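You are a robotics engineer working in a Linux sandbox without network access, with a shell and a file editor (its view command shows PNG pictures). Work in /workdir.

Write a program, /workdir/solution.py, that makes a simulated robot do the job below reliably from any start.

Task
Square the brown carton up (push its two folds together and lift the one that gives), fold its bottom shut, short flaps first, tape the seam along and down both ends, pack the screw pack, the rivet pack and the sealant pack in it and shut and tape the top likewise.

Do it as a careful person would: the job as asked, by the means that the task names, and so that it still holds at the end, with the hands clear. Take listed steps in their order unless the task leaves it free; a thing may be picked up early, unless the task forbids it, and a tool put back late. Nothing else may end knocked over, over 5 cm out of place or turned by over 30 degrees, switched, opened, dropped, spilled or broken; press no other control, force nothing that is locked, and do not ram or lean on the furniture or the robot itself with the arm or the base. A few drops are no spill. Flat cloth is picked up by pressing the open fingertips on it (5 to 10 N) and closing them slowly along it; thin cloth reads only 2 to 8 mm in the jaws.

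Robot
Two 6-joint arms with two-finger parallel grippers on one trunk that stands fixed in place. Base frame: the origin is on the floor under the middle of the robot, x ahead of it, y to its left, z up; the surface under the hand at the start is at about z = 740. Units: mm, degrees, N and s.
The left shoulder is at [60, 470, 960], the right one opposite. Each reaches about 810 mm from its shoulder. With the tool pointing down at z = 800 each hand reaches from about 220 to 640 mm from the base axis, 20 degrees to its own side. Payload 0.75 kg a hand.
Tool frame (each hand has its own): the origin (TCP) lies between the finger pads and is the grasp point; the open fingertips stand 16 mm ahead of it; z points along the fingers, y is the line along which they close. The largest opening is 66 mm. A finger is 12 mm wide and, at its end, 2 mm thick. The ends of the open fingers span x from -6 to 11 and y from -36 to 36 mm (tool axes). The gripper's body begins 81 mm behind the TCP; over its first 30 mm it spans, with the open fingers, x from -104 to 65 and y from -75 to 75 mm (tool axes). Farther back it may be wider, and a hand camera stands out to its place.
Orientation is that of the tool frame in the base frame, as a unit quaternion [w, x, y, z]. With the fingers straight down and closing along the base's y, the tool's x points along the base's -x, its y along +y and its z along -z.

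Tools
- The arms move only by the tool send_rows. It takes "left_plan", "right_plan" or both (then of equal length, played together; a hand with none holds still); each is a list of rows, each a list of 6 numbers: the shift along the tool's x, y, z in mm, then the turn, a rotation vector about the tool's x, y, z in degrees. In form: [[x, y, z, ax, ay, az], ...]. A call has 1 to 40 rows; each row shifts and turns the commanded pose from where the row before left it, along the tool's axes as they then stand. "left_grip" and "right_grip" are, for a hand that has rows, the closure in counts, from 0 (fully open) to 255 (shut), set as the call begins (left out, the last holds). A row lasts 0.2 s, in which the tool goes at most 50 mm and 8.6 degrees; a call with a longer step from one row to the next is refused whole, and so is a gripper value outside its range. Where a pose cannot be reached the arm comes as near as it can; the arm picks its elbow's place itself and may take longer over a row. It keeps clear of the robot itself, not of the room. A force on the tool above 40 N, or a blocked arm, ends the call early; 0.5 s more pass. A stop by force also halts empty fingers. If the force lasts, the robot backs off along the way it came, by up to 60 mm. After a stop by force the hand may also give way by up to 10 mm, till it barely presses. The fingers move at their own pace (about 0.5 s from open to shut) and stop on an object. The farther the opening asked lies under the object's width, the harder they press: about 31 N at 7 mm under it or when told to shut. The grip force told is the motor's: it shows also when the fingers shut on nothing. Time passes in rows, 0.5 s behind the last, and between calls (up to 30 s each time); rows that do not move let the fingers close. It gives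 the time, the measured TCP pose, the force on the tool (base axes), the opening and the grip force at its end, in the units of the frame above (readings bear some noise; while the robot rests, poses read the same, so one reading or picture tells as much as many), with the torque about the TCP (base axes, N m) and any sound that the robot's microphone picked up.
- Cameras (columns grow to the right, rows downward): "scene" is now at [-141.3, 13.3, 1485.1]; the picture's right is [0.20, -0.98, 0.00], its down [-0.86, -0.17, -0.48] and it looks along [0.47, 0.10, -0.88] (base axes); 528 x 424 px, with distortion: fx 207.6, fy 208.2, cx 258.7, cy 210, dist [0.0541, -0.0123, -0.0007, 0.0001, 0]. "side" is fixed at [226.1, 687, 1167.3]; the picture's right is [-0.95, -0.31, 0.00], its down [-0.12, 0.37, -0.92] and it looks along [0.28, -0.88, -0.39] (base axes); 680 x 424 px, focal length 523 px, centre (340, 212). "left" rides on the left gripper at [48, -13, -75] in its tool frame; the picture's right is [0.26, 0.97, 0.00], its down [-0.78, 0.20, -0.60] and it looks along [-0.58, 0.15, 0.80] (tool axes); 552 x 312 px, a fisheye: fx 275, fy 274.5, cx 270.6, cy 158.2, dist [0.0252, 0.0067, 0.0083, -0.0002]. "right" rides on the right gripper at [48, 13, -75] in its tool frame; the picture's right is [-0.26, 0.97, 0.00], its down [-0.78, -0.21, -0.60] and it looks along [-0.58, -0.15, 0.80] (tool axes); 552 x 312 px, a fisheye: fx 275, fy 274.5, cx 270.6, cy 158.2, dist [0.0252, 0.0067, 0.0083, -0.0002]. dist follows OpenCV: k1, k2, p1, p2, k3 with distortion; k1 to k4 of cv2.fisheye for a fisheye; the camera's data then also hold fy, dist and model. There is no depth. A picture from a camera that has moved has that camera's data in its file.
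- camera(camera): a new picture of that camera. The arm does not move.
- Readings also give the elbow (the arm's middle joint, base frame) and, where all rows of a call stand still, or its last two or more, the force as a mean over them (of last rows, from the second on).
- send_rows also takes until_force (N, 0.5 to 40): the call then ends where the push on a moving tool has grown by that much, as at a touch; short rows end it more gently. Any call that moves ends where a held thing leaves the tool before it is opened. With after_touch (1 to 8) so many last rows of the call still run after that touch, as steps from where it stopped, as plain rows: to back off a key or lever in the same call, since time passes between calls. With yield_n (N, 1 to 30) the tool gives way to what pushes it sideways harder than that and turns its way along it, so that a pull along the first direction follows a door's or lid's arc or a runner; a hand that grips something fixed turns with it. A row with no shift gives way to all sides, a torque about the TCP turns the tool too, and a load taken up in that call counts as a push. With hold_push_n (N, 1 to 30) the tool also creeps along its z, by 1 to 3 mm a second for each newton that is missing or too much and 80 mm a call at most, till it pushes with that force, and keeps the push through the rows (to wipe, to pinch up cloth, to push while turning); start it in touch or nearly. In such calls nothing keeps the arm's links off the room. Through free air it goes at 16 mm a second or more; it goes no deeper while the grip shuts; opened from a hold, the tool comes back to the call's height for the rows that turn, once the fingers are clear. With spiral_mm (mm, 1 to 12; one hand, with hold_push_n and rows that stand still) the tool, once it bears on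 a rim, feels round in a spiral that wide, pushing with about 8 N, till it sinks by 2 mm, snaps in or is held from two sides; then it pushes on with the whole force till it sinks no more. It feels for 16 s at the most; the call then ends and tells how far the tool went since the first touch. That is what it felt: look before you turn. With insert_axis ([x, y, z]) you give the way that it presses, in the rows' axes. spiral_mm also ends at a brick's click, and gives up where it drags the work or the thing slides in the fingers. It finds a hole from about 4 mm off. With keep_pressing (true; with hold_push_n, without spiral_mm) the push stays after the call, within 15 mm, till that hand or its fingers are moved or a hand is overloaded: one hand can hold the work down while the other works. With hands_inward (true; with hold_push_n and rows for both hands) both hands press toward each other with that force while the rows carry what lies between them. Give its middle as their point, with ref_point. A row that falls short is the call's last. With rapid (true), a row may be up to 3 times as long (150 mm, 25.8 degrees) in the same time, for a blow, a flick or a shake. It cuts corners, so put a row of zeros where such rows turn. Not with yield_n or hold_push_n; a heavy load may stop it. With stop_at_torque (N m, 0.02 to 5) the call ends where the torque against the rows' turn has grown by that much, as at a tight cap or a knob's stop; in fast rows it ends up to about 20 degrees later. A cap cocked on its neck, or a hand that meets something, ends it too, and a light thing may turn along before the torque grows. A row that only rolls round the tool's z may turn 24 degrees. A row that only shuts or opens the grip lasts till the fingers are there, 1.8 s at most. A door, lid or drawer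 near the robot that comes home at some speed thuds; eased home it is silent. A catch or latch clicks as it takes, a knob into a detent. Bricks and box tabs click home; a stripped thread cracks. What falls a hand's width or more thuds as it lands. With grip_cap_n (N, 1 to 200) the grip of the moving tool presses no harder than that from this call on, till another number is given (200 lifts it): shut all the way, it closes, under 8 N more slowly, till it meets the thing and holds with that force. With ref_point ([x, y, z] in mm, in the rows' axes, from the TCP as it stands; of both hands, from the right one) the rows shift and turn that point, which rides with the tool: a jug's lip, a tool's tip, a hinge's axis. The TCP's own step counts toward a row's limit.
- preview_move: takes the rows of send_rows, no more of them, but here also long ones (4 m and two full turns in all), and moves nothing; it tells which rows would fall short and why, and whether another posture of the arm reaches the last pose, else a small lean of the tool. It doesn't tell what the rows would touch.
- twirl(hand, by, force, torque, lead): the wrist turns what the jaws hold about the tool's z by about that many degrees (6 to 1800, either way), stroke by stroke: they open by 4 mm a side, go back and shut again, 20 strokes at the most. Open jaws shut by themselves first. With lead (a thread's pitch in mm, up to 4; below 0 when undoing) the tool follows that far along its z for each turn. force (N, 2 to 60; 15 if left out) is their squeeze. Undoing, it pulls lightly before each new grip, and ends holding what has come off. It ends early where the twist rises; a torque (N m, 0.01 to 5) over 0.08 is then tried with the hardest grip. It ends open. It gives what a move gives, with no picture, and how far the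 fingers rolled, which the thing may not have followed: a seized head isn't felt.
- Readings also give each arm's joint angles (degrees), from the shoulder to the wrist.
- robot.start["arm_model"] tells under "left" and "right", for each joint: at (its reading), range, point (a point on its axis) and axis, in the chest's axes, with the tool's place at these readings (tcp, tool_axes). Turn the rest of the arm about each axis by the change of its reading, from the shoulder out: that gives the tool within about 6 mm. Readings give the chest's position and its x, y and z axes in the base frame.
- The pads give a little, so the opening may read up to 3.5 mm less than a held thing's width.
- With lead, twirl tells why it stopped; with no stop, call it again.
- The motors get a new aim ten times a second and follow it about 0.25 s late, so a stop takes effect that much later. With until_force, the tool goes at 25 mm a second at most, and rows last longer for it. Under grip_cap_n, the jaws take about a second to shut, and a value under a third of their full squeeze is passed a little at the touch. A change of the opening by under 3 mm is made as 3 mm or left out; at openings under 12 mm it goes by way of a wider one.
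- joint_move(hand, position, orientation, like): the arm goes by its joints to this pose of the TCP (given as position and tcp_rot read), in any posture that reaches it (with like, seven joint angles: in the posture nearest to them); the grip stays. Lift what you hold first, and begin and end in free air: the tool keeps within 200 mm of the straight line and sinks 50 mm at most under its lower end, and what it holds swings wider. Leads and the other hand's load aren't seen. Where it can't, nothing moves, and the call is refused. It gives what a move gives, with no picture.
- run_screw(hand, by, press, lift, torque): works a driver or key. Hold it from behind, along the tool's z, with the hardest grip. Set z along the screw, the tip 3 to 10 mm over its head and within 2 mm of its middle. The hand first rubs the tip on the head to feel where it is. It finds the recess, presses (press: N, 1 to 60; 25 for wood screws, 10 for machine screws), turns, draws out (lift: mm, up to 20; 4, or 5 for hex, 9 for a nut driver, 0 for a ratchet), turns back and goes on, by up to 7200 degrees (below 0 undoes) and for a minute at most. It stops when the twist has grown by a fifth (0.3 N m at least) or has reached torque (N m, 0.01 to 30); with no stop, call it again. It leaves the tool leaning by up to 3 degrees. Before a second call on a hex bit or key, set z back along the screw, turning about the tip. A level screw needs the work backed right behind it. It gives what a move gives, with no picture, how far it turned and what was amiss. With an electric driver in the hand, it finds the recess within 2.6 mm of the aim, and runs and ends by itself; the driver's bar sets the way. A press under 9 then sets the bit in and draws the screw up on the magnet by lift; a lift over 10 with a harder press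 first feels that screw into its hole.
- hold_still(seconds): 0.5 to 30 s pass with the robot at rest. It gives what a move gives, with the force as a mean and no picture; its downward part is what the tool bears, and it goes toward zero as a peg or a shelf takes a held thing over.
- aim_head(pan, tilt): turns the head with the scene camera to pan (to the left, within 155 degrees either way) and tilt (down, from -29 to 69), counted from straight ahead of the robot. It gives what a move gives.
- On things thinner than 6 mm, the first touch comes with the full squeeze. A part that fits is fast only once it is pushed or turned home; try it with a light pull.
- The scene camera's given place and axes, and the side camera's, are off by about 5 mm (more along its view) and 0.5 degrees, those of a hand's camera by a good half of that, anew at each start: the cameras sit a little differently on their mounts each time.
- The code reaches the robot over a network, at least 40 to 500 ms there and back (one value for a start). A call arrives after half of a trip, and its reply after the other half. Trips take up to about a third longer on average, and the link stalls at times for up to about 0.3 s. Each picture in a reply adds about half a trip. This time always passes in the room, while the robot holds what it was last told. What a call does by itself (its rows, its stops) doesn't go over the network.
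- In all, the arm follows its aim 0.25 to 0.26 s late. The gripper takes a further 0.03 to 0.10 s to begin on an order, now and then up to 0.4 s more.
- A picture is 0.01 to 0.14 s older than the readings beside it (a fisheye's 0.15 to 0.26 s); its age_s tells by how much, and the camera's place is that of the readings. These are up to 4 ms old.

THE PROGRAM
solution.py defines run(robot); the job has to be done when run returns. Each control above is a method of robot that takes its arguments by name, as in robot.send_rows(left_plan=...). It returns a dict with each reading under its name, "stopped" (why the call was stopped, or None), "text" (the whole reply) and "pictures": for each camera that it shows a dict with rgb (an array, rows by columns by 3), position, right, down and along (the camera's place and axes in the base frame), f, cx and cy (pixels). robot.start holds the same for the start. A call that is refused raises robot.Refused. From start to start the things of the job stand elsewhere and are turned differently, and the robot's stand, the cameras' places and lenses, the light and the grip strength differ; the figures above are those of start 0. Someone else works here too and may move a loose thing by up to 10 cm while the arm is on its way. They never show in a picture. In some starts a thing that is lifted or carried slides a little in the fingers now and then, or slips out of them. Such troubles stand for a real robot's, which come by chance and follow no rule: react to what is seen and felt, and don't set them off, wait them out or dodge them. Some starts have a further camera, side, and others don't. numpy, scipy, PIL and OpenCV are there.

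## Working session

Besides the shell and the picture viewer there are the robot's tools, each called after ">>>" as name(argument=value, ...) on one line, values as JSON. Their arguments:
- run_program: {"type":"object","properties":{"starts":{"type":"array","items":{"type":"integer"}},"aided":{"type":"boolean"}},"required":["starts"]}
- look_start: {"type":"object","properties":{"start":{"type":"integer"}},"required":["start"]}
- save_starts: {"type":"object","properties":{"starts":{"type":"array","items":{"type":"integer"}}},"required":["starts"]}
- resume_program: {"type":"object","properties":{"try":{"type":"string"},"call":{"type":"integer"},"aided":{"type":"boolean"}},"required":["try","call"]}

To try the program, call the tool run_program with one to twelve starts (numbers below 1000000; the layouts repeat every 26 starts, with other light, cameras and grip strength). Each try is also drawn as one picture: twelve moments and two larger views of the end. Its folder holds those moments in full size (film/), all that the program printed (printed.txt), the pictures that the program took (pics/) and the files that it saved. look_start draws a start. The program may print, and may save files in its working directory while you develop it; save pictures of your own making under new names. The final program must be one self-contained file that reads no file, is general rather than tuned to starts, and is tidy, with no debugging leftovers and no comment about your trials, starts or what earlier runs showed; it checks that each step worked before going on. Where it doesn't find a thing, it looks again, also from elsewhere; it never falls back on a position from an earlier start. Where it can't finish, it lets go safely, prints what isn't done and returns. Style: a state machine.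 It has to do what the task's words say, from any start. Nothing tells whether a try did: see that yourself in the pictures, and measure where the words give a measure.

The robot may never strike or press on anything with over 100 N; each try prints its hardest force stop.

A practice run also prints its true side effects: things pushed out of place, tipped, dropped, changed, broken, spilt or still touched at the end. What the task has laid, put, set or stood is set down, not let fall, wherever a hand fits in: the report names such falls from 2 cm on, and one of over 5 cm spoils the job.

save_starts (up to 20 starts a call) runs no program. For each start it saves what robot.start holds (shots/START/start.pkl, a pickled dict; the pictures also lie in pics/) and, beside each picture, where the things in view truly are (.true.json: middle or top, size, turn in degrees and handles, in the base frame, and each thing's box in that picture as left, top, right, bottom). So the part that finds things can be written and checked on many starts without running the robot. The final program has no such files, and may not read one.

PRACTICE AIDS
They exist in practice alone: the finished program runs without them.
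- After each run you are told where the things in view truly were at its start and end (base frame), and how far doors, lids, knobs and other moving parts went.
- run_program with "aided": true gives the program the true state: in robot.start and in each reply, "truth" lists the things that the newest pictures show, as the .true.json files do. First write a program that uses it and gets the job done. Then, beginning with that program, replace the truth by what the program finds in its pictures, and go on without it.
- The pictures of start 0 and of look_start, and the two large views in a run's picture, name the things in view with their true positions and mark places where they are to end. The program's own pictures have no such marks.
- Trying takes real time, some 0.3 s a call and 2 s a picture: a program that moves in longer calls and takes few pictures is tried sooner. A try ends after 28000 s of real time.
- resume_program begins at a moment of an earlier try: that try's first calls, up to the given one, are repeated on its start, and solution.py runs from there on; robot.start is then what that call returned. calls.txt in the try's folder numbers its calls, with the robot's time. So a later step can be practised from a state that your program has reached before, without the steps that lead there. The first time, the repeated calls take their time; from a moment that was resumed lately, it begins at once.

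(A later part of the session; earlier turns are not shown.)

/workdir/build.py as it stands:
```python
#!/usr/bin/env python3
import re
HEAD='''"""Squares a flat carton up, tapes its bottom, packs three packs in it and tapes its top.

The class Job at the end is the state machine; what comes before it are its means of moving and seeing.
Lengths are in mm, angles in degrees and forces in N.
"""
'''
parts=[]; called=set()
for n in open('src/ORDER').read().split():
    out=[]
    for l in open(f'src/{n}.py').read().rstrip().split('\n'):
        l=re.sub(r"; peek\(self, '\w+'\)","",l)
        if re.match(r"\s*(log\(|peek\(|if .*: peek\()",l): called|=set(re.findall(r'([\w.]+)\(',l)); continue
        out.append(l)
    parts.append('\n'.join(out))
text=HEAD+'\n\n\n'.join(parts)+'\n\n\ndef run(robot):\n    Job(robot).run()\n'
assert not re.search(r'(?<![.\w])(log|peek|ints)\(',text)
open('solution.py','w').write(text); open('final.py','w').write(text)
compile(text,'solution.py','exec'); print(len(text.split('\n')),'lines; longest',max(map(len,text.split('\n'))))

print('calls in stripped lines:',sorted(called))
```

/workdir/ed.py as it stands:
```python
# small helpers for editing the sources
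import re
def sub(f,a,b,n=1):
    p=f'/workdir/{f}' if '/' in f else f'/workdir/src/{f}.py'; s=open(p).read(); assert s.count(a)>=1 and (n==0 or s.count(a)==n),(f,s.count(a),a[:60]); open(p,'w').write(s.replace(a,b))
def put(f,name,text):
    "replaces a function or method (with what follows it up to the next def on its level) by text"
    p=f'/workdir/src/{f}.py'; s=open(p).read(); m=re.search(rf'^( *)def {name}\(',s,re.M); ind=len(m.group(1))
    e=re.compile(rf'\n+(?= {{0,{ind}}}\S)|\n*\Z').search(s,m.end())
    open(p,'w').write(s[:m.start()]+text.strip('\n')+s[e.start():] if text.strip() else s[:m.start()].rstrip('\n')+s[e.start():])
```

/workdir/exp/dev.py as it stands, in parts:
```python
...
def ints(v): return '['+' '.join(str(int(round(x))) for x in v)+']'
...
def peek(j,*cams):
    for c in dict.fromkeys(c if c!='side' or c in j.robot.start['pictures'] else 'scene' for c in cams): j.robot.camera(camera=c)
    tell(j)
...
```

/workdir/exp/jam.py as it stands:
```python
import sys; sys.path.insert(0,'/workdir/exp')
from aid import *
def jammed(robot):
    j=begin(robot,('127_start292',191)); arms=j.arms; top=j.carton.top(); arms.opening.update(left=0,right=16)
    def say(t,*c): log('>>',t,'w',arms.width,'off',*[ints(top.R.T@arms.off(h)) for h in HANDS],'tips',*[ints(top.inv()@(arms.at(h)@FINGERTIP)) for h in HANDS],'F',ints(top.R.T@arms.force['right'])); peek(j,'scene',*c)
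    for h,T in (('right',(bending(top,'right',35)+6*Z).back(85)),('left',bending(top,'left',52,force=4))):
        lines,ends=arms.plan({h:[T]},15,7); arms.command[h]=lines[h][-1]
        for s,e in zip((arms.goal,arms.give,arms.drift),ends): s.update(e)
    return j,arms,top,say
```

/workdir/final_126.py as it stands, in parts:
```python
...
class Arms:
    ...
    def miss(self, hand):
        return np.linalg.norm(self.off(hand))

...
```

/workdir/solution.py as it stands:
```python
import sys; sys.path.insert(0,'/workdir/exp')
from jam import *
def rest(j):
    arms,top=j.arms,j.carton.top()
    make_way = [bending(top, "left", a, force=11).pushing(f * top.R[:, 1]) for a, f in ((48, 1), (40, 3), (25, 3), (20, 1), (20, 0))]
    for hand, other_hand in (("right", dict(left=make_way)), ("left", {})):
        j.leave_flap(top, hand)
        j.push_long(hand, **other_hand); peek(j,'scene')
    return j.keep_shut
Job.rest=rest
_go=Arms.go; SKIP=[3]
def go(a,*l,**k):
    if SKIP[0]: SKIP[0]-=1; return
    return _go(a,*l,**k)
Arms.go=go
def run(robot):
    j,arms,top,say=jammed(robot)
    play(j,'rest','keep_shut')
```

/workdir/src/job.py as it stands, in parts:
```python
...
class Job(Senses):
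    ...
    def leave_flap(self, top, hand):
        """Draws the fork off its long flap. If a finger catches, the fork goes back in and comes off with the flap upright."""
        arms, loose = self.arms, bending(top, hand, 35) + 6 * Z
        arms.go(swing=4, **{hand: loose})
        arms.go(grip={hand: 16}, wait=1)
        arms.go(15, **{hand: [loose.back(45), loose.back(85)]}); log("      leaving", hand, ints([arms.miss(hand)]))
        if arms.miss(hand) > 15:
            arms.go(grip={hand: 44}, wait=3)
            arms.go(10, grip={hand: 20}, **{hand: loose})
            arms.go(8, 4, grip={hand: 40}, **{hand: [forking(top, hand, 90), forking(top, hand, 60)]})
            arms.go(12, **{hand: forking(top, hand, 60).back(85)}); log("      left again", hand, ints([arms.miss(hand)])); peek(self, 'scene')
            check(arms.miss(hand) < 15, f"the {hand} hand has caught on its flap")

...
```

View /workdir/v/a.png

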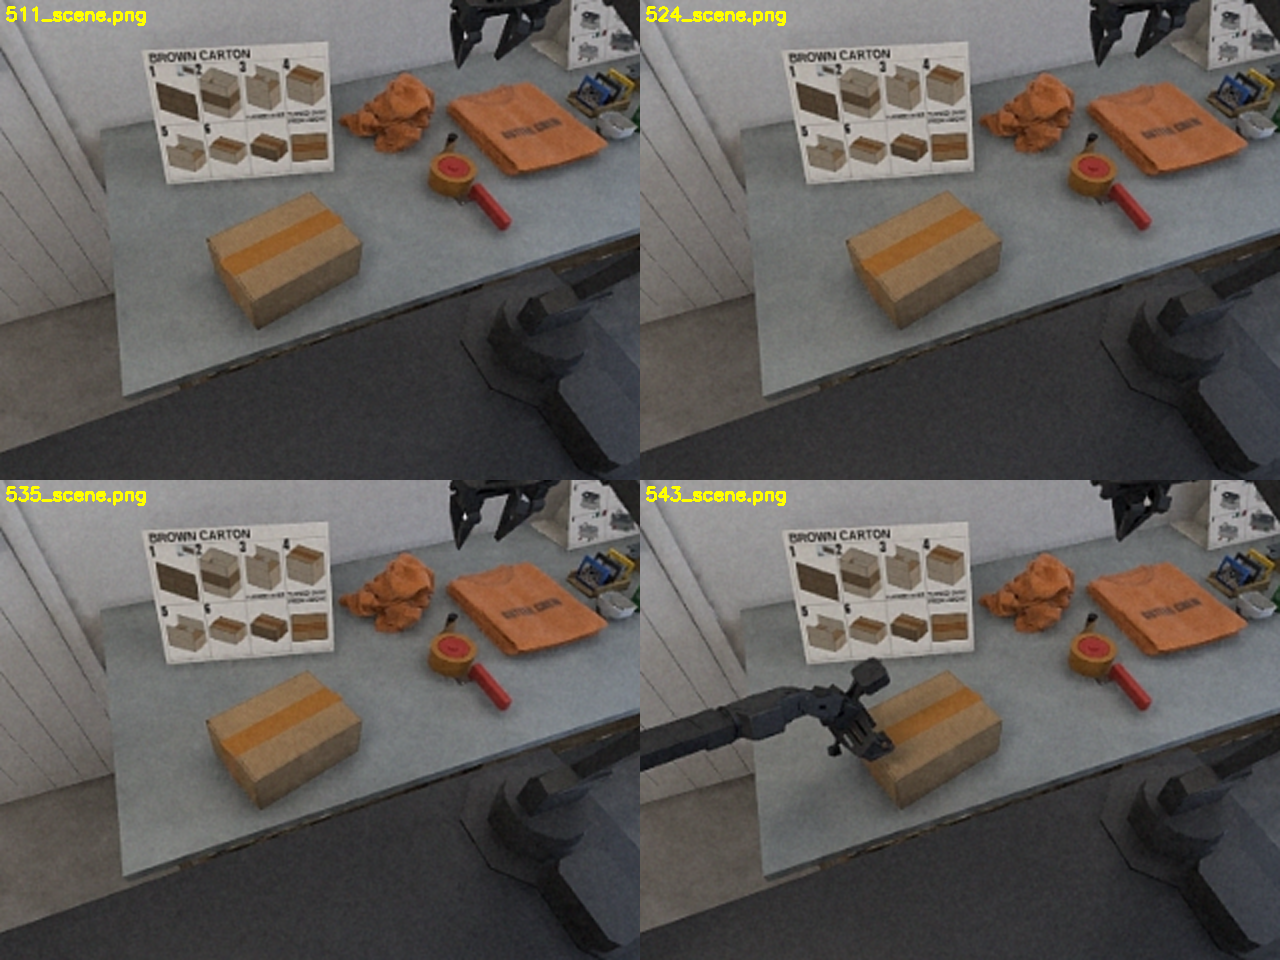

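```bash
cd /workdir && ./build.py && diff final_126.py solution.py; python3 -m pyflakes solution.py 2>/dev/null | head; cp solution.py final_135.py; cp -r src src_bak19
```

```text
Traceback (most recent call last):
  File "/workdir/./build.py", line 18, in <module>
    assert not re.search(r'(?<![.\w])(log|peek|ints)\(',text)
           ^^^^^^^^^^^^^^^^^^^^^^^^^^^^^^^^^^^^^^^^^^^^^^^^^^
AssertionError
```

```bash
cd /workdir && cat build.py; python3 - <<'X'
from ed import *
sub('job','''; log("      leaving", hand, ints([arms.miss(hand)]))''','')
sub('job','''; log("      left again", hand, ints([arms.miss(hand)])); peek(self, 'scene')''','')
X
./build.py && diff final_126.py solution.py; cp solution.py final_135.py; rm -rf src_bak19; cp -r src src_bak19
```

```text
#!/usr/bin/env python3
import re
HEAD='''"""Squares a flat carton up, tapes its bottom, packs three packs in it and tapes its top.

The class Job at the end is the state machine; what comes before it are its means of moving and seeing.
Lengths are in mm, angles in degrees and forces in N.
"""
'''
parts=[]; called=set()
for n in open('src/ORDER').read().split():
    out=[]
    for l in open(f'src/{n}.py').read().rstrip().split('\n'):
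        l=re.sub(r"; peek\(self, '\w+'\)","",l)
        if re.match(r"\s*(log\(|peek\(|if .*: peek\()",l): called|=set(re.findall(r'([\w.]+)\(',l)); continue
        out.append(l)
    parts.append('\n'.join(out))
text=HEAD+'\n\n\n'.join(parts)+'\n\n\ndef run(robot):\n    Job(robot).run()\n'
assert not re.search(r'(?<![.\w])(log|peek|ints)\(',text)
open('solution.py','w').write(text); open('final.py','w').write(text)
compile(text,'solution.py','exec'); print(len(text.split('\n')),'lines; longest',max(map(len,text.split('\n'))))

print('calls in stripped lines:',sorted(called))
1858 lines; longest 169
calls in stripped lines: ['.mean', '.sum', 'arms.at', 'colours.values', 'covered', 'gain', 'getattr', 'inside', 'int', 'ints', 'log', 'map', 'peek', 'roll_of', 'roller_height', 'room', 'self.twist', 'str', 'support', 'yaw_of']
1160c1160,1161
<         pose, share = max((find_thing(view, name, last, reach, range(-12, 13, 6)) for reach in (0, 40)), key=lambda found: found[1])
---
>         fits = [find_thing(view, name, last, reach, range(-12, 13, 6)) for reach in (0, 40)]
>         pose, share = max(fits, key=lambda fit: fit[1] - np.linalg.norm(fit[0].p - last.p) / 120)
1623,1626c1624
<             loose = bending(top, hand, 35) + 6 * Z
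<             arms.go(swing=4, **{hand: loose})
<             arms.go(grip={hand: 16}, wait=1)
<             arms.go(15, **{hand: [loose.back(45), loose.back(85)]})
---
>             self.leave_flap(top, hand)
1628a1627,1639
> 
>     def leave_flap(self, top, hand):
>         """Draws the fork off its long flap. If a finger catches, the fork goes back in and comes off with the flap upright."""
>         arms, loose = self.arms, bending(top, hand, 35) + 6 * Z
>         arms.go(swing=4, **{hand: loose})
>         arms.go(grip={hand: 16}, wait=1)
>         arms.go(15, **{hand: [loose.back(45), loose.back(85)]})
>         if arms.miss(hand) > 15:
>             arms.go(grip={hand: 44}, wait=3)
>             arms.go(10, grip={hand: 20}, **{hand: loose})
>             arms.go(8, 4, grip={hand: 40}, **{hand: [forking(top, hand, 90), forking(top, hand, 60)]})
>             arms.go(12, **{hand: forking(top, hand, 60).back(85)})
>             check(arms.miss(hand) < 15, f"the {hand} hand has caught on its flap")
```

>>> run_program(starts=[296,297,298,299,300,301,302,303,304,305,306,307])

```text
start 296: the program ran to its end; ended at 1026 s after 449 calls; force stops 0; side effects: none; picture: runs/135_start296/film.png
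truly, at the start (base frame, mm): brown carton middle [469.0, -230.0, 742.0], turned -119.0 degrees; screw pack middle [309.0, 1.0, 760.0], turned -179.0 degrees; brown carton inside top [430.0, -209.0, 828.0], turned -119.0 degrees; rivet pack middle [390.0, 85.0, 758.0], turned -95.0 degrees; sealant pack middle [537.0, 42.0, 757.0], turned -8.0 degrees; brown carton back bottom flap middle [305.0, -334.0, 752.0], turned to 0.0 degrees (shut 90.0, open 0.0); brown carton front bottom flap middle [386.0, -185.0, 742.0], turned to 0.0 degrees (shut 90.0, open 0.0); brown carton left bottom flap middle [407.0, -156.0, 749.0], turned to 0.0 degrees (shut 90.0, open 0.0); brown carton back wall middle [387.0, -379.0, 752.0], turned to 178.0 degrees (shut 90.0, open 0.0); brown carton right bottom flap middle [291.0, -367.0, 745.0], turned to -0.0 degrees (shut 90.0, open 0.0); brown carton left wall middle [486.0, -199.0, 749.0], turned to 2.0 degrees (shut 90.0, open 0.0); brown carton back top flap middle [469.0, -424.0, 752.0], turned to 0.0 degrees (shut 90.0, open 0.0); brown carton front top flap middle [551.0, -275.0, 742.0], turned to 0.0 degrees (shut 90.0, open 0.0); brown carton left top flap middle [564.0, -243.0, 749.0], turned to 0.0 degrees (shut 90.0, open 0.0)
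truly, at the end (base frame, mm): brown carton middle [492.0, -138.0, 792.0], turned -77.0 degrees; screw pack middle [437.0, -104.0, 767.0], turned -163.0 degrees; brown carton inside top [407.0, -158.0, 748.0], turned -77.0 degrees; rivet pack middle [455.0, -209.0, 765.0], turned -168.0 degrees; sealant pack middle [377.0, -175.0, 764.0], turned 13.0 degrees; brown carton right top flap middle [424.0, -238.0, 839.0], turned to 90.0 degrees (shut 90.0, open 0.0); brown carton right wall middle [435.0, -280.0, 792.0], turned to 87.8 degrees (shut 90.0, open 0.0); red tape gun middle [367.0, -638.0, 769.0], turned 5.0 degrees
truly, parts that move: brown carton back bottom flap turns from 90 (shut) to 0 (open) degrees: 0 at the start, -8.3 to 90.3 on the way, 90 at the end; brown carton front bottom flap turns from 90 (shut) to 0 (open) degrees: 0 at the start, -0.8 to 90.3 on the way, 90 at the end; brown carton left bottom flap turns from 90 (shut) to 0 (open) degrees: 0 at the start, 0 to 107.5 on the way, 89.7 at the end; brown carton back wall turns from 90 (shut) to 0 (open) degrees: 178 at the start, 89.7 to 178 on the way, 92.2 at the end; brown carton right bottom flap turns from 90 (shut) to 0 (open) degrees: -0 at the start, -0.5 to 109.6 on the way, 89.7 at the end; brown carton left wall turns from 90 (shut) to 0 (open) degrees: 2 at the start, 2 to 90.3 on the way, 87.8 at the end; brown carton back top flap turns from 90 (shut) to 0 (open) degrees: 0 at the start, -1.4 to 90.3 on the way, 90.2 at the end; brown carton front top flap turns from 90 (shut) to 0 (open) degrees: 0 at the start, -0.2 to 90.3 on the way, 90.3 at the end
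clear_bench: the screw pack is no longer where it was

start 297: the program ran to its end; ended at 938 s after 412 calls; force stops 0; side effects: none; picture: runs/135_start297/film.png
truly, at the start (base frame, mm): brown carton middle [416.0, -130.0, 742.0], turned -64.0 degrees; screw pack middle [409.0, 117.0, 760.0], turned 150.0 degrees; brown carton inside top [376.0, -150.0, 828.0], turned -64.0 degrees; rivet pack middle [458.0, 238.0, 758.0], turned -92.0 degrees; sealant pack middle [581.0, 157.0, 757.0], turned -44.0 degrees; brown carton left bottom flap middle [320.0, -138.0, 749.0], turned to 0.0 degrees (shut 90.0, open 0.0); brown carton front bottom flap middle [332.0, -171.0, 742.0], turned to 0.0 degrees (shut 90.0, open 0.0); brown carton left wall middle [401.0, -99.0, 749.0], turned to 2.0 degrees (shut 90.0, open 0.0); brown carton back bottom flap middle [406.0, -324.0, 752.0], turned to 0.0 degrees (shut 90.0, open 0.0); brown carton back wall middle [491.0, -283.0, 752.0], turned to 178.0 degrees (shut 90.0, open 0.0); brown carton left top flap middle [482.0, -59.0, 749.0], turned to 0.0 degrees (shut 90.0, open 0.0); brown carton front top flap middle [501.0, -89.0, 742.0], turned to 0.0 degrees (shut 90.0, open 0.0); brown carton back top flap middle [575.0, -242.0, 752.0], turned to 0.0 degrees (shut 90.0, open 0.0); red tape gun middle [438.0, -527.0, 769.0], turned 3.0 degrees
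truly, at the end (base frame, mm): brown carton middle [484.0, -135.0, 792.0], turned -76.0 degrees; screw pack middle [425.0, -100.0, 767.0], turned -161.0 degrees; brown carton inside top [400.0, -156.0, 748.0], turned -76.0 degrees; rivet pack middle [447.0, -205.0, 765.0], turned -165.0 degrees; sealant pack middle [369.0, -177.0, 764.0], turned 14.0 degrees; brown carton right top flap middle [418.0, -236.0, 839.0], turned to 90.0 degrees (shut 90.0, open 0.0); red tape gun middle [432.0, -534.0, 769.0], turned 3.0 degrees; brown carton right wall middle [430.0, -278.0, 792.0], turned to 87.8 degrees (shut 90.0, open 0.0); brown carton back top flap middle [359.0, -173.0, 843.0], turned to 90.2 degrees (shut 90.0, open 0.0)
truly, parts that move: brown carton left bottom flap turns from 90 (shut) to 0 (open) degrees: 0 at the start, 0 to 110.5 on the way, 89.7 at the end; brown carton front bottom flap turns from 90 (shut) to 0 (open) degrees: 0 at the start, -0.3 to 90.3 on the way, 90 at the end; brown carton left wall turns from 90 (shut) to 0 (open) degrees: 2 at the start, 2 to 90.7 on the way, 87.8 at the end; brown carton back bottom flap turns from 90 (shut) to 0 (open) degrees: 0 at the start, -7.4 to 90.3 on the way, 90 at the end; brown carton back wall turns from 90 (shut) to 0 (open) degrees: 178 at the start, 89.3 to 178 on the way, 92.2 at the end; brown carton left top flap turns from 90 (shut) to 0 (open) degrees: 0 at the start, -0.3 to 108.2 on the way, 90 at the end; brown carton front top flap turns from 90 (shut) to 0 (open) degrees: 0 at the start, -0.9 to 90.3 on the way, 90.3 at the end; brown carton back top flap turns from 90 (shut) to 0 (open) degrees: 0 at the start, -1 to 90.3 on the way, 90.2 at the end

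start 298: the program ran to its end; ended at 1087 s after 460 calls; force stops 0; side effects: none; picture: runs/135_start298/film.png
truly, at the start (base frame, mm): brown carton middle [381.0, -161.0, 742.0], turned -107.0 degrees; screw pack middle [345.0, 113.0, 760.0], turned -9.0 degrees; brown carton inside top [339.0, -147.0, 828.0], turned -107.0 degrees; rivet pack middle [338.0, 214.0, 758.0], turned -89.0 degrees; sealant pack middle [489.0, 155.0, 757.0], turned -37.0 degrees; brown carton left bottom flap middle [306.0, -101.0, 749.0], turned to 0.0 degrees (shut 90.0, open 0.0); brown carton left wall middle [392.0, -127.0, 749.0], turned to 2.0 degrees (shut 90.0, open 0.0); brown carton front bottom flap middle [292.0, -133.0, 742.0], turned to 0.0 degrees (shut 90.0, open 0.0); brown carton left top flap middle [478.0, -153.0, 749.0], turned to 0.0 degrees (shut 90.0, open 0.0); brown carton front top flap middle [471.0, -188.0, 742.0], turned to 0.0 degrees (shut 90.0, open 0.0); brown carton back bottom flap middle [242.0, -295.0, 752.0], turned to 0.0 degrees (shut 90.0, open 0.0); brown carton back wall middle [332.0, -323.0, 752.0], turned to 178.0 degrees (shut 90.0, open 0.0); brown carton back top flap middle [421.0, -350.0, 752.0], turned to 0.0 degrees (shut 90.0, open 0.0)
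truly, at the end (base frame, mm): brown carton middle [483.0, -125.0, 792.0], turned -75.0 degrees; screw pack middle [426.0, -89.0, 767.0], turned 22.0 degrees; brown carton inside top [399.0, -148.0, 748.0], turned -75.0 degrees; rivet pack middle [450.0, -199.0, 765.0], turned -164.0 degrees; sealant pack middle [367.0, -155.0, 764.0], turned 15.0 degrees; brown carton right top flap middle [419.0, -227.0, 839.0], turned to 90.0 degrees (shut 90.0, open 0.0); red tape gun middle [434.0, -550.0, 769.0], turned 2.0 degrees; brown carton right wall middle [432.0, -269.0, 792.0], turned to 87.8 degrees (shut 90.0, open 0.0)
truly, parts that move: brown carton left bottom flap turns from 90 (shut) to 0 (open) degrees: 0 at the start, 0 to 96.8 on the way, 89.7 at the end; brown carton left wall turns from 90 (shut) to 0 (open) degrees: 2 at the start, 2 to 90.6 on the way, 87.8 at the end; brown carton front bottom flap turns from 90 (shut) to 0 (open) degrees: 0 at the start, -0.7 to 90.3 on the way, 90 at the end; brown carton left top flap turns from 90 (shut) to 0 (open) degrees: 0 at the start, -0.4 to 103.9 on the way, 90 at the end; brown carton front top flap turns from 90 (shut) to 0 (open) degrees: 0 at the start, 0 to 90.3 on the way, 90.3 at the end; brown carton back bottom flap turns from 90 (shut) to 0 (open) degrees: 0 at the start, -8.7 to 90.3 on the way, 90 at the end; brown carton back wall turns from 90 (shut) to 0 (open) degrees: 178 at the start, 89.4 to 178 on the way, 92.2 at the end; brown carton back top flap turns from 90 (shut) to 0 (open) degrees: 0 at the start, -2.5 to 90.3 on the way, 90.2 at the end

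start 299: the program ran to its end; ended at 1106 s after 440 calls; force stops 0; side effects: none; picture: runs/135_start299/film.png
truly, at the start (base frame, mm): brown carton middle [387.0, -268.0, 742.0], turned -107.0 degrees; screw pack middle [306.0, -41.0, 760.0], turned -10.0 degrees; brown carton inside top [345.0, -254.0, 828.0], turned -107.0 degrees; rivet pack middle [342.0, 84.0, 758.0], turned -78.0 degrees; sealant pack middle [436.0, -50.0, 757.0], turned -83.0 degrees; brown carton left bottom flap middle [312.0, -207.0, 749.0], turned to 0.0 degrees (shut 90.0, open 0.0); brown carton front bottom flap middle [298.0, -240.0, 742.0], turned to 0.0 degrees (shut 90.0, open 0.0); brown carton left wall middle [398.0, -234.0, 749.0], turned to 2.0 degrees (shut 90.0, open 0.0); brown carton back wall middle [337.0, -430.0, 752.0], turned to 178.0 degrees (shut 90.0, open 0.0); brown carton back bottom flap middle [247.0, -402.0, 752.0], turned to 0.0 degrees (shut 90.0, open 0.0); brown carton back top flap middle [426.0, -458.0, 752.0], turned to 0.0 degrees (shut 90.0, open 0.0); brown carton front top flap middle [477.0, -296.0, 742.0], turned to 0.0 degrees (shut 90.0, open 0.0); brown carton left top flap middle [484.0, -261.0, 749.0], turned to 0.0 degrees (shut 90.0, open 0.0); red tape gun middle [434.0, -649.0, 769.0], turned -3.0 degrees
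truly, at the end (base frame, mm): brown carton middle [480.0, -137.0, 792.0], turned -77.0 degrees; screw pack middle [424.0, -95.0, 767.0], turned -160.0 degrees; brown carton inside top [395.0, -157.0, 748.0], turned -77.0 degrees; rivet pack middle [444.0, -208.0, 765.0], turned -165.0 degrees; sealant pack middle [364.0, -162.0, 764.0], turned -166.0 degrees; brown carton right top flap middle [412.0, -237.0, 839.0], turned to 90.0 degrees (shut 90.0, open 0.0); brown carton right wall middle [424.0, -279.0, 792.0], turned to 87.8 degrees (shut 90.0, open 0.0); brown carton back top flap middle [354.0, -173.0, 843.0], turned to 90.2 degrees (shut 90.0, open 0.0)
truly, parts that move: brown carton left bottom flap turns from 90 (shut) to 0 (open) degrees: 0 at the start, 0 to 112.1 on the way, 89.7 at the end; brown carton front bottom flap turns from 90 (shut) to 0 (open) degrees: 0 at the start, -0.8 to 90.3 on the way, 90 at the end; brown carton left wall turns from 90 (shut) to 0 (open) degrees: 2 at the start, 2 to 91.3 on the way, 87.8 at the end; brown carton back wall turns from 90 (shut) to 0 (open) degrees: 178 at the start, 88.7 to 178 on the way, 92.2 at the end; brown carton back bottom flap turns from 90 (shut) to 0 (open) degrees: 0 at the start, -8.8 to 90.3 on the way, 90 at the end; brown carton back top flap turns from 90 (shut) to 0 (open) degrees: 0 at the start, -1.5 to 90.3 on the way, 90.2 at the end; brown carton front top flap turns from 90 (shut) to 0 (open) degrees: 0 at the start, -1.2 to 90.3 on the way, 90.3 at the end; brown carton left top flap turns from 90 (shut) to 0 (open) degrees: 0 at the start, -0.2 to 112.1 on the way, 90 at the end

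start 300: the program ran to its end; ended at 994 s after 437 calls; force stops 0; side effects: none; picture: runs/135_start300/film.png
truly, at the start (base frame, mm): brown carton middle [397.0, -245.0, 742.0], turned -20.0 degrees; screw pack middle [359.0, -44.0, 760.0], turned -115.0 degrees; brown carton inside top [382.0, -287.0, 828.0], turned -20.0 degrees; rivet pack middle [349.0, 72.0, 758.0], turned -84.0 degrees; sealant pack middle [522.0, -12.0, 757.0], turned 46.0 degrees; brown carton left top flap middle [395.0, -148.0, 749.0], turned to 0.0 degrees (shut 90.0, open 0.0); brown carton front top flap middle [429.0, -157.0, 742.0], turned to 0.0 degrees (shut 90.0, open 0.0); brown carton left wall middle [364.0, -233.0, 749.0], turned to 2.0 degrees (shut 90.0, open 0.0); brown carton back bottom flap middle [525.0, -391.0, 752.0], turned to 0.0 degrees (shut 90.0, open 0.0); brown carton front bottom flap middle [365.0, -333.0, 742.0], turned to 0.0 degrees (shut 90.0, open 0.0); brown carton left bottom flap middle [334.0, -318.0, 749.0], turned to 0.0 degrees (shut 90.0, open 0.0); brown carton right bottom flap middle [559.0, -400.0, 745.0], turned to -0.0 degrees (shut 90.0, open 0.0); brown carton back wall middle [557.0, -303.0, 752.0], turned to 178.0 degrees (shut 90.0, open 0.0); brown carton back top flap middle [589.0, -215.0, 752.0], turned to 0.0 degrees (shut 90.0, open 0.0); red tape gun middle [426.0, -662.0, 769.0], turned 4.0 degrees
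truly, at the end (base frame, mm): brown carton middle [485.0, -135.0, 792.0], turned -77.0 degrees; screw pack middle [430.0, -99.0, 767.0], turned -162.0 degrees; brown carton inside top [401.0, -155.0, 748.0], turned -77.0 degrees; rivet pack middle [449.0, -207.0, 765.0], turned -166.0 degrees; sealant pack middle [372.0, -175.0, 764.0], turned 14.0 degrees; brown carton right top flap middle [418.0, -235.0, 839.0], turned to 90.0 degrees (shut 90.0, open 0.0); brown carton right wall middle [429.0, -277.0, 792.0], turned to 87.8 degrees (shut 90.0, open 0.0)
truly, parts that move: brown carton left top flap turns from 90 (shut) to 0 (open) degrees: 0 at the start, -0.1 to 106.5 on the way, 90 at the end; brown carton front top flap turns from 90 (shut) to 0 (open) degrees: 0 at the start, -1.6 to 90.3 on the way, 90.3 at the end; brown carton left wall turns from 90 (shut) to 0 (open) degrees: 2 at the start, 2 to 90.6 on the way, 87.8 at the end; brown carton back bottom flap turns from 90 (shut) to 0 (open) degrees: 0 at the start, -8.1 to 90.3 on the way, 90 at the end; brown carton front bottom flap turns from 90 (shut) to 0 (open) degrees: 0 at the start, -1.5 to 90.3 on the way, 90 at the end; brown carton left bottom flap turns from 90 (shut) to 0 (open) degrees: 0 at the start, 0 to 107.5 on the way, 89.7 at the end; brown carton right bottom flap turns from 90 (shut) to 0 (open) degrees: -0 at the start, -0.6 to 99 on the way, 89.7 at the end; brown carton back wall turns from 90 (shut) to 0 (open) degrees: 178 at the start, 89.4 to 178 on the way, 92.2 at the end

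start 301: the program ran to its end; ended at 1012 s after 439 calls; force stops 0; side effects: none; picture: runs/135_start301/film.png
truly, at the start (base frame, mm): screw pack middle [315.0, 122.0, 760.0], turned -13.0 degrees; brown carton inside top [412.0, -142.0, 828.0], turned -67.0 degrees; rivet pack middle [477.0, 241.0, 758.0], turned -86.0 degrees; sealant pack middle [491.0, 161.0, 757.0], turned -95.0 degrees; brown carton back bottom flap middle [431.0, -318.0, 752.0], turned to 0.0 degrees (shut 90.0, open 0.0); brown carton front bottom flap middle [366.0, -161.0, 742.0], turned to 0.0 degrees (shut 90.0, open 0.0); brown carton left bottom flap middle [356.0, -127.0, 749.0], turned to 0.0 degrees (shut 90.0, open 0.0); brown carton back wall middle [518.0, -282.0, 752.0], turned to 178.0 degrees (shut 90.0, open 0.0); brown carton left wall middle [439.0, -92.0, 749.0], turned to 2.0 degrees (shut 90.0, open 0.0); brown carton right bottom flap middle [448.0, -349.0, 745.0], turned to -0.0 degrees (shut 90.0, open 0.0); brown carton right wall middle [532.0, -314.0, 745.0], turned to 2.0 degrees (shut 90.0, open 0.0); brown carton back top flap middle [605.0, -246.0, 752.0], turned to 0.0 degrees (shut 90.0, open 0.0); brown carton front top flap middle [539.0, -89.0, 742.0], turned to 0.0 degrees (shut 90.0, open 0.0); brown carton left top flap middle [522.0, -58.0, 749.0], turned to 0.0 degrees (shut 90.0, open 0.0); brown carton right top flap middle [614.0, -280.0, 745.0], turned to -0.0 degrees (shut 90.0, open 0.0); red tape gun middle [499.0, -526.0, 769.0], turned -9.0 degrees
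truly, at the end (base frame, mm): brown carton middle [485.0, -136.0, 792.0], turned -76.0 degrees; screw pack middle [425.0, -92.0, 767.0], turned 18.0 degrees; brown carton inside top [400.0, -157.0, 748.0], turned -76.0 degrees; rivet pack middle [447.0, -207.0, 765.0], turned -165.0 degrees; sealant pack middle [367.0, -161.0, 764.0], turned 13.0 degrees; brown carton right top flap middle [418.0, -236.0, 839.0], turned to 90.0 degrees (shut 90.0, open 0.0); brown carton right wall middle [430.0, -278.0, 792.0], turned to 87.8 degrees (shut 90.0, open 0.0); red tape gun middle [495.0, -534.0, 769.0], turned -16.0 degrees
truly, parts that move: brown carton back bottom flap turns from 90 (shut) to 0 (open) degrees: 0 at the start, -8.6 to 90.3 on the way, 90 at the end; brown carton front bottom flap turns from 90 (shut) to 0 (open) degrees: 0 at the start, -0.5 to 90.3 on the way, 90 at the end; brown carton left bottom flap turns from 90 (shut) to 0 (open) degrees: 0 at the start, 0 to 102.8 on the way, 89.7 at the end; brown carton back wall turns from 90 (shut) to 0 (open) degrees: 178 at the start, 89.5 to 178 on the way, 92.2 at the end; brown carton left wall turns from 90 (shut) to 0 (open) degrees: 2 at the start, 2 to 90.5 on the way, 87.8 at the end; brown carton right bottom flap turns from 90 (shut) to 0 (open) degrees: -0 at the start, -1.4 to 107.1 on the way, 89.7 at the end; brown carton right wall turns from 90 (shut) to 0 (open) degrees: 2 at the start, 2 to 90.5 on the way, 87.8 at the end; brown carton back top flap turns from 90 (shut) to 0 (open) degrees: 0 at the start, -2.1 to 90.3 on the way, 90.2 at the end

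start 302: the program ran to its end; ended at 1110 s after 452 calls; force stops 0; side effects: none; picture: runs/135_start302/film.png
truly, at the start (base frame, mm): brown carton middle [436.0, -211.0, 742.0], turned -94.0 degrees; screw pack middle [320.0, 26.0, 760.0], turned -114.0 degrees; brown carton inside top [392.0, -208.0, 828.0], turned -94.0 degrees; rivet pack middle [347.0, 119.0, 758.0], turned -107.0 degrees; sealant pack middle [514.0, 20.0, 757.0], turned -34.0 degrees; brown carton back wall middle [425.0, -381.0, 752.0], turned to 178.0 degrees (shut 90.0, open 0.0); brown carton front bottom flap middle [343.0, -205.0, 742.0], turned to 0.0 degrees (shut 90.0, open 0.0); brown carton back bottom flap middle [331.0, -374.0, 752.0], turned to 0.0 degrees (shut 90.0, open 0.0); brown carton left wall middle [438.0, -176.0, 749.0], turned to 2.0 degrees (shut 90.0, open 0.0); brown carton left bottom flap middle [349.0, -170.0, 749.0], turned to 0.0 degrees (shut 90.0, open 0.0); brown carton front top flap middle [530.0, -217.0, 742.0], turned to 0.0 degrees (shut 90.0, open 0.0); brown carton back top flap middle [519.0, -387.0, 752.0], turned to 0.0 degrees (shut 90.0, open 0.0); brown carton left top flap middle [528.0, -182.0, 749.0], turned to 0.0 degrees (shut 90.0, open 0.0); red tape gun middle [390.0, -624.0, 769.0], turned 7.0 degrees; carton leaflet middle [747.0, -149.0, 873.0], turned -98.0 degrees
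truly, at the end (base frame, mm): brown carton middle [484.0, -135.0, 792.0], turned -75.0 degrees; screw pack middle [425.0, -94.0, 767.0], turned 16.0 degrees; brown carton inside top [400.0, -157.0, 748.0], turned -75.0 degrees; rivet pack middle [449.0, -206.0, 765.0], turned -164.0 degrees; sealant pack middle [366.0, -165.0, 764.0], turned -164.0 degrees; brown carton right top flap middle [419.0, -236.0, 839.0], turned to 90.0 degrees (shut 90.0, open 0.0); brown carton right wall middle [431.0, -278.0, 792.0], turned to 87.8 degrees (shut 90.0, open 0.0); red tape gun middle [388.0, -627.0, 769.0], turned 7.0 degrees; brown carton back top flap middle [359.0, -174.0, 843.0], turned to 90.2 degrees (shut 90.0, open 0.0)
truly, parts that move: brown carton back wall turns from 90 (shut) to 0 (open) degrees: 178 at the start, 89.1 to 178 on the way, 92.2 at the end; brown carton front bottom flap turns from 90 (shut) to 0 (open) degrees: 0 at the start, -0.7 to 90.3 on the way, 90 at the end; brown carton back bottom flap turns from 90 (shut) to 0 (open) degrees: 0 at the start, -8.7 to 90.3 on the way, 90 at the end; brown carton left wall turns from 90 (shut) to 0 (open) degrees: 2 at the start, 2 to 90.9 on the way, 87.8 at the end; brown carton left bottom flap turns from 90 (shut) to 0 (open) degrees: 0 at the start, 0 to 111.3 on the way, 89.7 at the end; brown carton front top flap turns from 90 (shut) to 0 (open) degrees: 0 at the start, -0.2 to 90.3 on the way, 90.3 at the end; brown carton back top flap turns from 90 (shut) to 0 (open) degrees: 0 at the start, -1.2 to 90.3 on the way, 90.2 at the end; brown carton left top flap turns from 90 (shut) to 0 (open) degrees: 0 at the start, -0.4 to 111.3 on the way, 90 at the end

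start 303: the program ran to its end; ended at 1028 s after 467 calls; force stops 0; side effects: none; picture: runs/135_start303/film.png
truly, at the start (base frame, mm): screw pack middle [351.0, -55.0, 760.0], turned 163.0 degrees; brown carton inside top [453.0, -244.0, 828.0], turned -110.0 degrees; rivet pack middle [416.0, 86.0, 758.0], turned -93.0 degrees; sealant pack middle [526.0, -26.0, 757.0], turned 164.0 degrees; brown carton left bottom flap middle [422.0, -195.0, 749.0], turned to 0.0 degrees (shut 90.0, open 0.0); brown carton back bottom flap middle [348.0, -387.0, 752.0], turned to 0.0 degrees (shut 90.0, open 0.0); brown carton front bottom flap middle [406.0, -227.0, 742.0], turned to 0.0 degrees (shut 90.0, open 0.0); brown carton right bottom flap middle [340.0, -421.0, 745.0], turned to -0.0 degrees (shut 90.0, open 0.0); brown carton back wall middle [436.0, -419.0, 752.0], turned to 178.0 degrees (shut 90.0, open 0.0); brown carton left wall middle [507.0, -226.0, 749.0], turned to 2.0 degrees (shut 90.0, open 0.0); brown carton back top flap middle [524.0, -451.0, 752.0], turned to 0.0 degrees (shut 90.0, open 0.0); brown carton front top flap middle [583.0, -292.0, 742.0], turned to 0.0 degrees (shut 90.0, open 0.0); brown carton left top flap middle [591.0, -257.0, 749.0], turned to 0.0 degrees (shut 90.0, open 0.0)
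truly, at the end (base frame, mm): brown carton middle [493.0, -139.0, 792.0], turned -77.0 degrees; screw pack middle [432.0, -102.0, 767.0], turned -168.0 degrees; rivet pack middle [453.0, -208.0, 765.0], turned -168.0 degrees; sealant pack middle [371.0, -163.0, 764.0], turned 12.0 degrees; brown carton right top flap middle [427.0, -236.0, 839.0], turned to 90.0 degrees (shut 90.0, open 0.0); brown carton right wall middle [437.0, -278.0, 792.0], turned to 89.9 degrees (shut 90.0, open 0.0); brown carton back top flap middle [366.0, -170.0, 843.0], turned to 90.2 degrees (shut 90.0, open 0.0)
truly, parts that move: brown carton left bottom flap turns from 90 (shut) to 0 (open) degrees: 0 at the start, 0 to 106.2 on the way, 89.7 at the end; brown carton back bottom flap turns from 90 (shut) to 0 (open) degrees: 0 at the start, -8.9 to 90.3 on the way, 90 at the end; brown carton front bottom flap turns from 90 (shut) to 0 (open) degrees: 0 at the start, -1.1 to 90.3 on the way, 90 at the end; brown carton right bottom flap turns from 90 (shut) to 0 (open) degrees: -0 at the start, -0.6 to 101.7 on the way, 89.7 at the end; brown carton back wall turns from 90 (shut) to 0 (open) degrees: 178 at the start, 88.8 to 178 on the way, 90.1 at the end; brown carton left wall turns from 90 (shut) to 0 (open) degrees: 2 at the start, 2 to 91.2 on the way, 89.9 at the end; brown carton back top flap turns from 90 (shut) to 0 (open) degrees: 0 at the start, -1.6 to 90.3 on the way, 90.2 at the end; brown carton front top flap turns from 90 (shut) to 0 (open) degrees: 0 at the start, -0.1 to 90.3 on the way, 90.3 at the end
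keep_shut: the carton has turned too far to be taped

start 304: the program ran to its end; ended at 957 s after 447 calls; force stops 0; side effects: none; picture: runs/135_start304/film.png
truly, at the start (base frame, mm): brown carton middle [449.0, -107.0, 742.0], turned -71.0 degrees; screw pack middle [339.0, 102.0, 760.0], turned 69.0 degrees; brown carton inside top [407.0, -122.0, 828.0], turned -71.0 degrees; rivet pack middle [458.0, 218.0, 758.0], turned -76.0 degrees; sealant pack middle [596.0, 115.0, 757.0], turned -71.0 degrees; brown carton left bottom flap middle [353.0, -104.0, 749.0], turned to 0.0 degrees (shut 90.0, open 0.0); brown carton front bottom flap middle [361.0, -138.0, 742.0], turned to 0.0 degrees (shut 90.0, open 0.0); brown carton left wall middle [438.0, -74.0, 749.0], turned to 2.0 degrees (shut 90.0, open 0.0); brown carton back bottom flap middle [417.0, -299.0, 752.0], turned to 0.0 degrees (shut 90.0, open 0.0); brown carton left top flap middle [523.0, -44.0, 749.0], turned to 0.0 degrees (shut 90.0, open 0.0); brown carton back wall middle [506.0, -267.0, 752.0], turned to 178.0 degrees (shut 90.0, open 0.0); brown carton front top flap middle [538.0, -76.0, 742.0], turned to 0.0 degrees (shut 90.0, open 0.0); brown carton right bottom flap middle [433.0, -330.0, 745.0], turned to -0.0 degrees (shut 90.0, open 0.0); brown carton right wall middle [518.0, -301.0, 745.0], turned to 2.0 degrees (shut 90.0, open 0.0); brown carton back top flap middle [594.0, -236.0, 752.0], turned to 0.0 degrees (shut 90.0, open 0.0); brown carton right top flap middle [602.0, -271.0, 745.0], turned to -0.0 degrees (shut 90.0, open 0.0)
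truly, at the end (base frame, mm): brown carton middle [490.0, -131.0, 792.0], turned -76.0 degrees; screw pack middle [426.0, -96.0, 767.0], turned 14.0 degrees; brown carton inside top [405.0, -152.0, 748.0], turned -76.0 degrees; rivet pack middle [453.0, -205.0, 765.0], turned 14.0 degrees; sealant pack middle [375.0, -167.0, 764.0], turned -166.0 degrees; brown carton right top flap middle [424.0, -232.0, 839.0], turned to 90.0 degrees (shut 90.0, open 0.0); red tape gun middle [474.0, -529.0, 769.0], turned -2.0 degrees; brown carton right wall middle [436.0, -274.0, 792.0], turned to 87.7 degrees (shut 90.0, open 0.0)
truly, parts that move: brown carton left bottom flap turns from 90 (shut) to 0 (open) degrees: 0 at the start, 0 to 108.4 on the way, 89.7 at the end; brown carton front bottom flap turns from 90 (shut) to 0 (open) degrees: 0 at the start, -1 to 90.3 on the way, 90 at the end; brown carton left wall turns from 90 (shut) to 0 (open) degrees: 2 at the start, 2 to 90.8 on the way, 87.7 at the end; brown carton back bottom flap turns from 90 (shut) to 0 (open) degrees: 0 at the start, -8.8 to 90.3 on the way, 90 at the end; brown carton left top flap turns from 90 (shut) to 0 (open) degrees: 0 at the start, -0.2 to 107.5 on the way, 90 at the end; brown carton back wall turns from 90 (shut) to 0 (open) degrees: 178 at the start, 89.2 to 178 on the way, 92.3 at the end; brown carton front top flap turns from 90 (shut) to 0 (open) degrees: 0 at the start, -2.3 to 90.3 on the way, 90.3 at the end; brown carton right bottom flap turns from 90 (shut) to 0 (open) degrees: -0 at the start, -0.5 to 107.4 on the way, 89.7 at the end
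clear_bench: the screw pack has not come along

start 305: the program ran to its end; ended at 1031 s after 441 calls; force stops 0; side effects: none; picture: runs/135_start305/film.png
truly, at the start (base frame, mm): brown carton middle [513.0, -264.0, 742.0], turned -76.0 degrees; screw pack middle [304.0, -59.0, 760.0], turned -160.0 degrees; brown carton inside top [470.0, -275.0, 828.0], turned -76.0 degrees; rivet pack middle [415.0, 69.0, 758.0], turned -105.0 degrees; sealant pack middle [519.0, -39.0, 757.0], turned 173.0 degrees; brown carton back bottom flap middle [463.0, -451.0, 752.0], turned to 0.0 degrees (shut 90.0, open 0.0); brown carton front bottom flap middle [422.0, -286.0, 742.0], turned to 0.0 degrees (shut 90.0, open 0.0); brown carton left bottom flap middle [418.0, -251.0, 749.0], turned to 0.0 degrees (shut 90.0, open 0.0); brown carton right bottom flap middle [475.0, -485.0, 745.0], turned to -0.0 degrees (shut 90.0, open 0.0); brown carton back wall middle [554.0, -429.0, 752.0], turned to 178.0 degrees (shut 90.0, open 0.0); brown carton left wall middle [505.0, -230.0, 749.0], turned to 2.0 degrees (shut 90.0, open 0.0); brown carton right wall middle [563.0, -463.0, 745.0], turned to 2.0 degrees (shut 90.0, open 0.0); red tape gun middle [378.0, -654.0, 769.0], turned -9.0 degrees; brown carton back top flap middle [645.0, -406.0, 752.0], turned to 0.0 degrees (shut 90.0, open 0.0); brown carton front top flap middle [605.0, -242.0, 742.0], turned to 0.0 degrees (shut 90.0, open 0.0); brown carton left top flap middle [592.0, -208.0, 749.0], turned to 0.0 degrees (shut 90.0, open 0.0)
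truly, at the end (base frame, mm): brown carton middle [483.0, -137.0, 792.0], turned -77.0 degrees; screw pack middle [427.0, -96.0, 767.0], turned -164.0 degrees; brown carton inside top [398.0, -156.0, 748.0], turned -77.0 degrees; rivet pack middle [445.0, -205.0, 765.0], turned -166.0 degrees; sealant pack middle [365.0, -163.0, 764.0], turned 14.0 degrees; brown carton right top flap middle [415.0, -237.0, 839.0], turned to 90.0 degrees (shut 90.0, open 0.0); brown carton right wall middle [426.0, -278.0, 792.0], turned to 87.8 degrees (shut 90.0, open 0.0); brown carton back top flap middle [357.0, -172.0, 843.0], turned to 90.2 degrees (shut 90.0, open 0.0)
truly, parts that move: brown carton back bottom flap turns from 90 (shut) to 0 (open) degrees: 0 at the start, -7.4 to 90.3 on the way, 90 at the end; brown carton front bottom flap turns from 90 (shut) to 0 (open) degrees: 0 at the start, -1.2 to 90.3 on the way, 90 at the end; brown carton left bottom flap turns from 90 (shut) to 0 (open) degrees: 0 at the start, 0 to 108.4 on the way, 89.7 at the end; brown carton right bottom flap turns from 90 (shut) to 0 (open) degrees: -0 at the start, -0.6 to 108.3 on the way, 89.7 at the end; brown carton back wall turns from 90 (shut) to 0 (open) degrees: 178 at the start, 90.4 to 178 on the way, 92.2 at the end; brown carton left wall turns from 90 (shut) to 0 (open) degrees: 2 at the start, 2 to 89.6 on the way, 87.8 at the end; brown carton right wall turns from 90 (shut) to 0 (open) degrees: 2 at the start, 2 to 89.6 on the way, 87.8 at the end; brown carton back top flap turns from 90 (shut) to 0 (open) degrees: 0 at the start, -0.9 to 90.3 on the way, 90.2 at the end
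clear_bench: the screw pack is no longer where it was

start 306: the program ran to its end; ended at 1029 s after 441 calls; force stops 0; side effects: none; picture: runs/135_start306/film.png
truly, at the start (base frame, mm): brown carton middle [403.0, -225.0, 742.0], turned -104.0 degrees; screw pack middle [308.0, 17.0, 760.0], turned 162.0 degrees; brown carton inside top [359.0, -215.0, 828.0], turned -104.0 degrees; rivet pack middle [362.0, 123.0, 758.0], turned -94.0 degrees; sealant pack middle [499.0, 42.0, 757.0], turned 33.0 degrees; brown carton back top flap middle [453.0, -413.0, 752.0], turned to 0.0 degrees (shut 90.0, open 0.0); brown carton back wall middle [362.0, -390.0, 752.0], turned to 178.0 degrees (shut 90.0, open 0.0); brown carton front top flap middle [494.0, -248.0, 742.0], turned to 0.0 degrees (shut 90.0, open 0.0); brown carton left bottom flap middle [324.0, -170.0, 749.0], turned to 0.0 degrees (shut 90.0, open 0.0); brown carton left top flap middle [498.0, -213.0, 749.0], turned to 0.0 degrees (shut 90.0, open 0.0); brown carton left wall middle [411.0, -191.0, 749.0], turned to 2.0 degrees (shut 90.0, open 0.0); brown carton back bottom flap middle [271.0, -368.0, 752.0], turned to 0.0 degrees (shut 90.0, open 0.0); carton leaflet middle [704.0, -226.0, 873.0], turned -87.0 degrees; brown carton front bottom flap middle [311.0, -203.0, 742.0], turned to 0.0 degrees (shut 90.0, open 0.0); red tape gun middle [394.0, -617.0, 769.0], turned 12.0 degrees; orange crew t-shirt middle [733.0, -603.0, 784.0], its own corners (two of the hem, then the upper outer ends) [[827.0, -595.0, 743.0], [723.0, -622.0, 742.0], [814.0, -474.0, 752.0], [802.0, -662.0, 741.0]], the middle of its top edge [623.0, -571.0, 744.0], 12% lying open
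truly, at the end (base frame, mm): brown carton middle [488.0, -135.0, 792.0], turned -77.0 degrees; screw pack middle [430.0, -103.0, 767.0], turned -166.0 degrees; brown carton inside top [404.0, -155.0, 748.0], turned -77.0 degrees; rivet pack middle [456.0, -209.0, 765.0], turned -166.0 degrees; sealant pack middle [377.0, -168.0, 764.0], turned -166.0 degrees; brown carton right top flap middle [421.0, -235.0, 839.0], turned to 90.0 degrees (shut 90.0, open 0.0); red tape gun middle [390.0, -622.0, 769.0], turned 10.0 degrees; brown carton right wall middle [433.0, -276.0, 792.0], turned to 87.8 degrees (shut 90.0, open 0.0); brown carton back top flap middle [363.0, -171.0, 843.0], turned to 90.2 degrees (shut 90.0, open 0.0)
truly, parts that move: brown carton back top flap turns from 90 (shut) to 0 (open) degrees: 0 at the start, -1.3 to 90.3 on the way, 90.2 at the end; brown carton back wall turns from 90 (shut) to 0 (open) degrees: 178 at the start, 89.3 to 178 on the way, 92.2 at the end; brown carton front top flap turns from 90 (shut) to 0 (open) degrees: 0 at the start, -2.5 to 90.3 on the way, 90.3 at the end; brown carton left bottom flap turns from 90 (shut) to 0 (open) degrees: 0 at the start, 0 to 107.8 on the way, 89.7 at the end; brown carton left top flap turns from 90 (shut) to 0 (open) degrees: 0 at the start, -0.2 to 108 on the way, 90 at the end; brown carton left wall turns from 90 (shut) to 0 (open) degrees: 2 at the start, 2 to 90.7 on the way, 87.8 at the end; brown carton back bottom flap turns from 90 (shut) to 0 (open) degrees: 0 at the start, -8.5 to 90.3 on the way, 90 at the end; brown carton front bottom flap turns from 90 (shut) to 0 (open) degrees: 0 at the start, -0.9 to 90.3 on the way, 90 at the end

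start 307: the program ran to its end; ended at 1053 s after 446 calls; force stops 0; side effects: none; picture: runs/135_start307/film.png
truly, at the start (base frame, mm): screw pack middle [380.0, 103.0, 760.0], turned -5.0 degrees; brown carton inside top [424.0, -123.0, 828.0], turned -100.0 degrees; rivet pack middle [458.0, 229.0, 758.0], turned -88.0 degrees; sealant pack middle [559.0, 137.0, 757.0], turned 1.0 degrees; brown carton front bottom flap middle [375.0, -115.0, 742.0], turned to 0.0 degrees (shut 90.0, open 0.0); brown carton back bottom flap middle [346.0, -282.0, 752.0], turned to 0.0 degrees (shut 90.0, open 0.0); brown carton left bottom flap middle [385.0, -81.0, 749.0], turned to 0.0 degrees (shut 90.0, open 0.0); brown carton back wall middle [438.0, -298.0, 752.0], turned to 178.0 degrees (shut 90.0, open 0.0); brown carton left wall middle [474.0, -97.0, 749.0], turned to 2.0 degrees (shut 90.0, open 0.0); brown carton front top flap middle [560.0, -147.0, 742.0], turned to 0.0 degrees (shut 90.0, open 0.0); brown carton back top flap middle [531.0, -315.0, 752.0], turned to 0.0 degrees (shut 90.0, open 0.0); brown carton left top flap middle [562.0, -112.0, 749.0], turned to 0.0 degrees (shut 90.0, open 0.0); red tape gun middle [496.0, -516.0, 769.0], turned 6.0 degrees; carton leaflet middle [755.0, -40.0, 873.0], turned -92.0 degrees
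truly, at the end (base frame, mm): brown carton middle [479.0, -134.0, 792.0], turned -74.0 degrees; screw pack middle [421.0, -98.0, 767.0], turned 19.0 degrees; brown carton inside top [395.0, -158.0, 748.0], turned -74.0 degrees; rivet pack middle [442.0, -210.0, 765.0], turned -163.0 degrees; sealant pack middle [366.0, -182.0, 764.0], turned 15.0 degrees; brown carton right top flap middle [416.0, -237.0, 839.0], turned to 90.0 degrees (shut 90.0, open 0.0); red tape gun middle [494.0, -520.0, 769.0], turned 6.0 degrees; brown carton right wall middle [429.0, -278.0, 792.0], turned to 87.8 degrees (shut 90.0, open 0.0); brown carton back top flap middle [355.0, -176.0, 843.0], turned to 90.2 degrees (shut 90.0, open 0.0)
truly, parts that move: brown carton front bottom flap turns from 90 (shut) to 0 (open) degrees: 0 at the start, -0.8 to 90.3 on the way, 90 at the end; brown carton back bottom flap turns from 90 (shut) to 0 (open) degrees: 0 at the start, -8.8 to 90.3 on the way, 90 at the end; brown carton left bottom flap turns from 90 (shut) to 0 (open) degrees: 0 at the start, 0 to 96.6 on the way, 89.7 at the end; brown carton back wall turns from 90 (shut) to 0 (open) degrees: 178 at the start, 89.5 to 178 on the way, 92.2 at the end; brown carton left wall turns from 90 (shut) to 0 (open) degrees: 2 at the start, 2 to 90.5 on the way, 87.8 at the end; brown carton front top flap turns from 90 (shut) to 0 (open) degrees: 0 at the start, 0 to 90.3 on the way, 90.3 at the end; brown carton back top flap turns from 90 (shut) to 0 (open) degrees: 0 at the start, -1 to 90.3 on the way, 90.2 at the end; brown carton left top flap turns from 90 (shut) to 0 (open) degrees: 0 at the start, -0.3 to 102.7 on the way, 90 at the end
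pack: the sealant pack is no longer where it was
```

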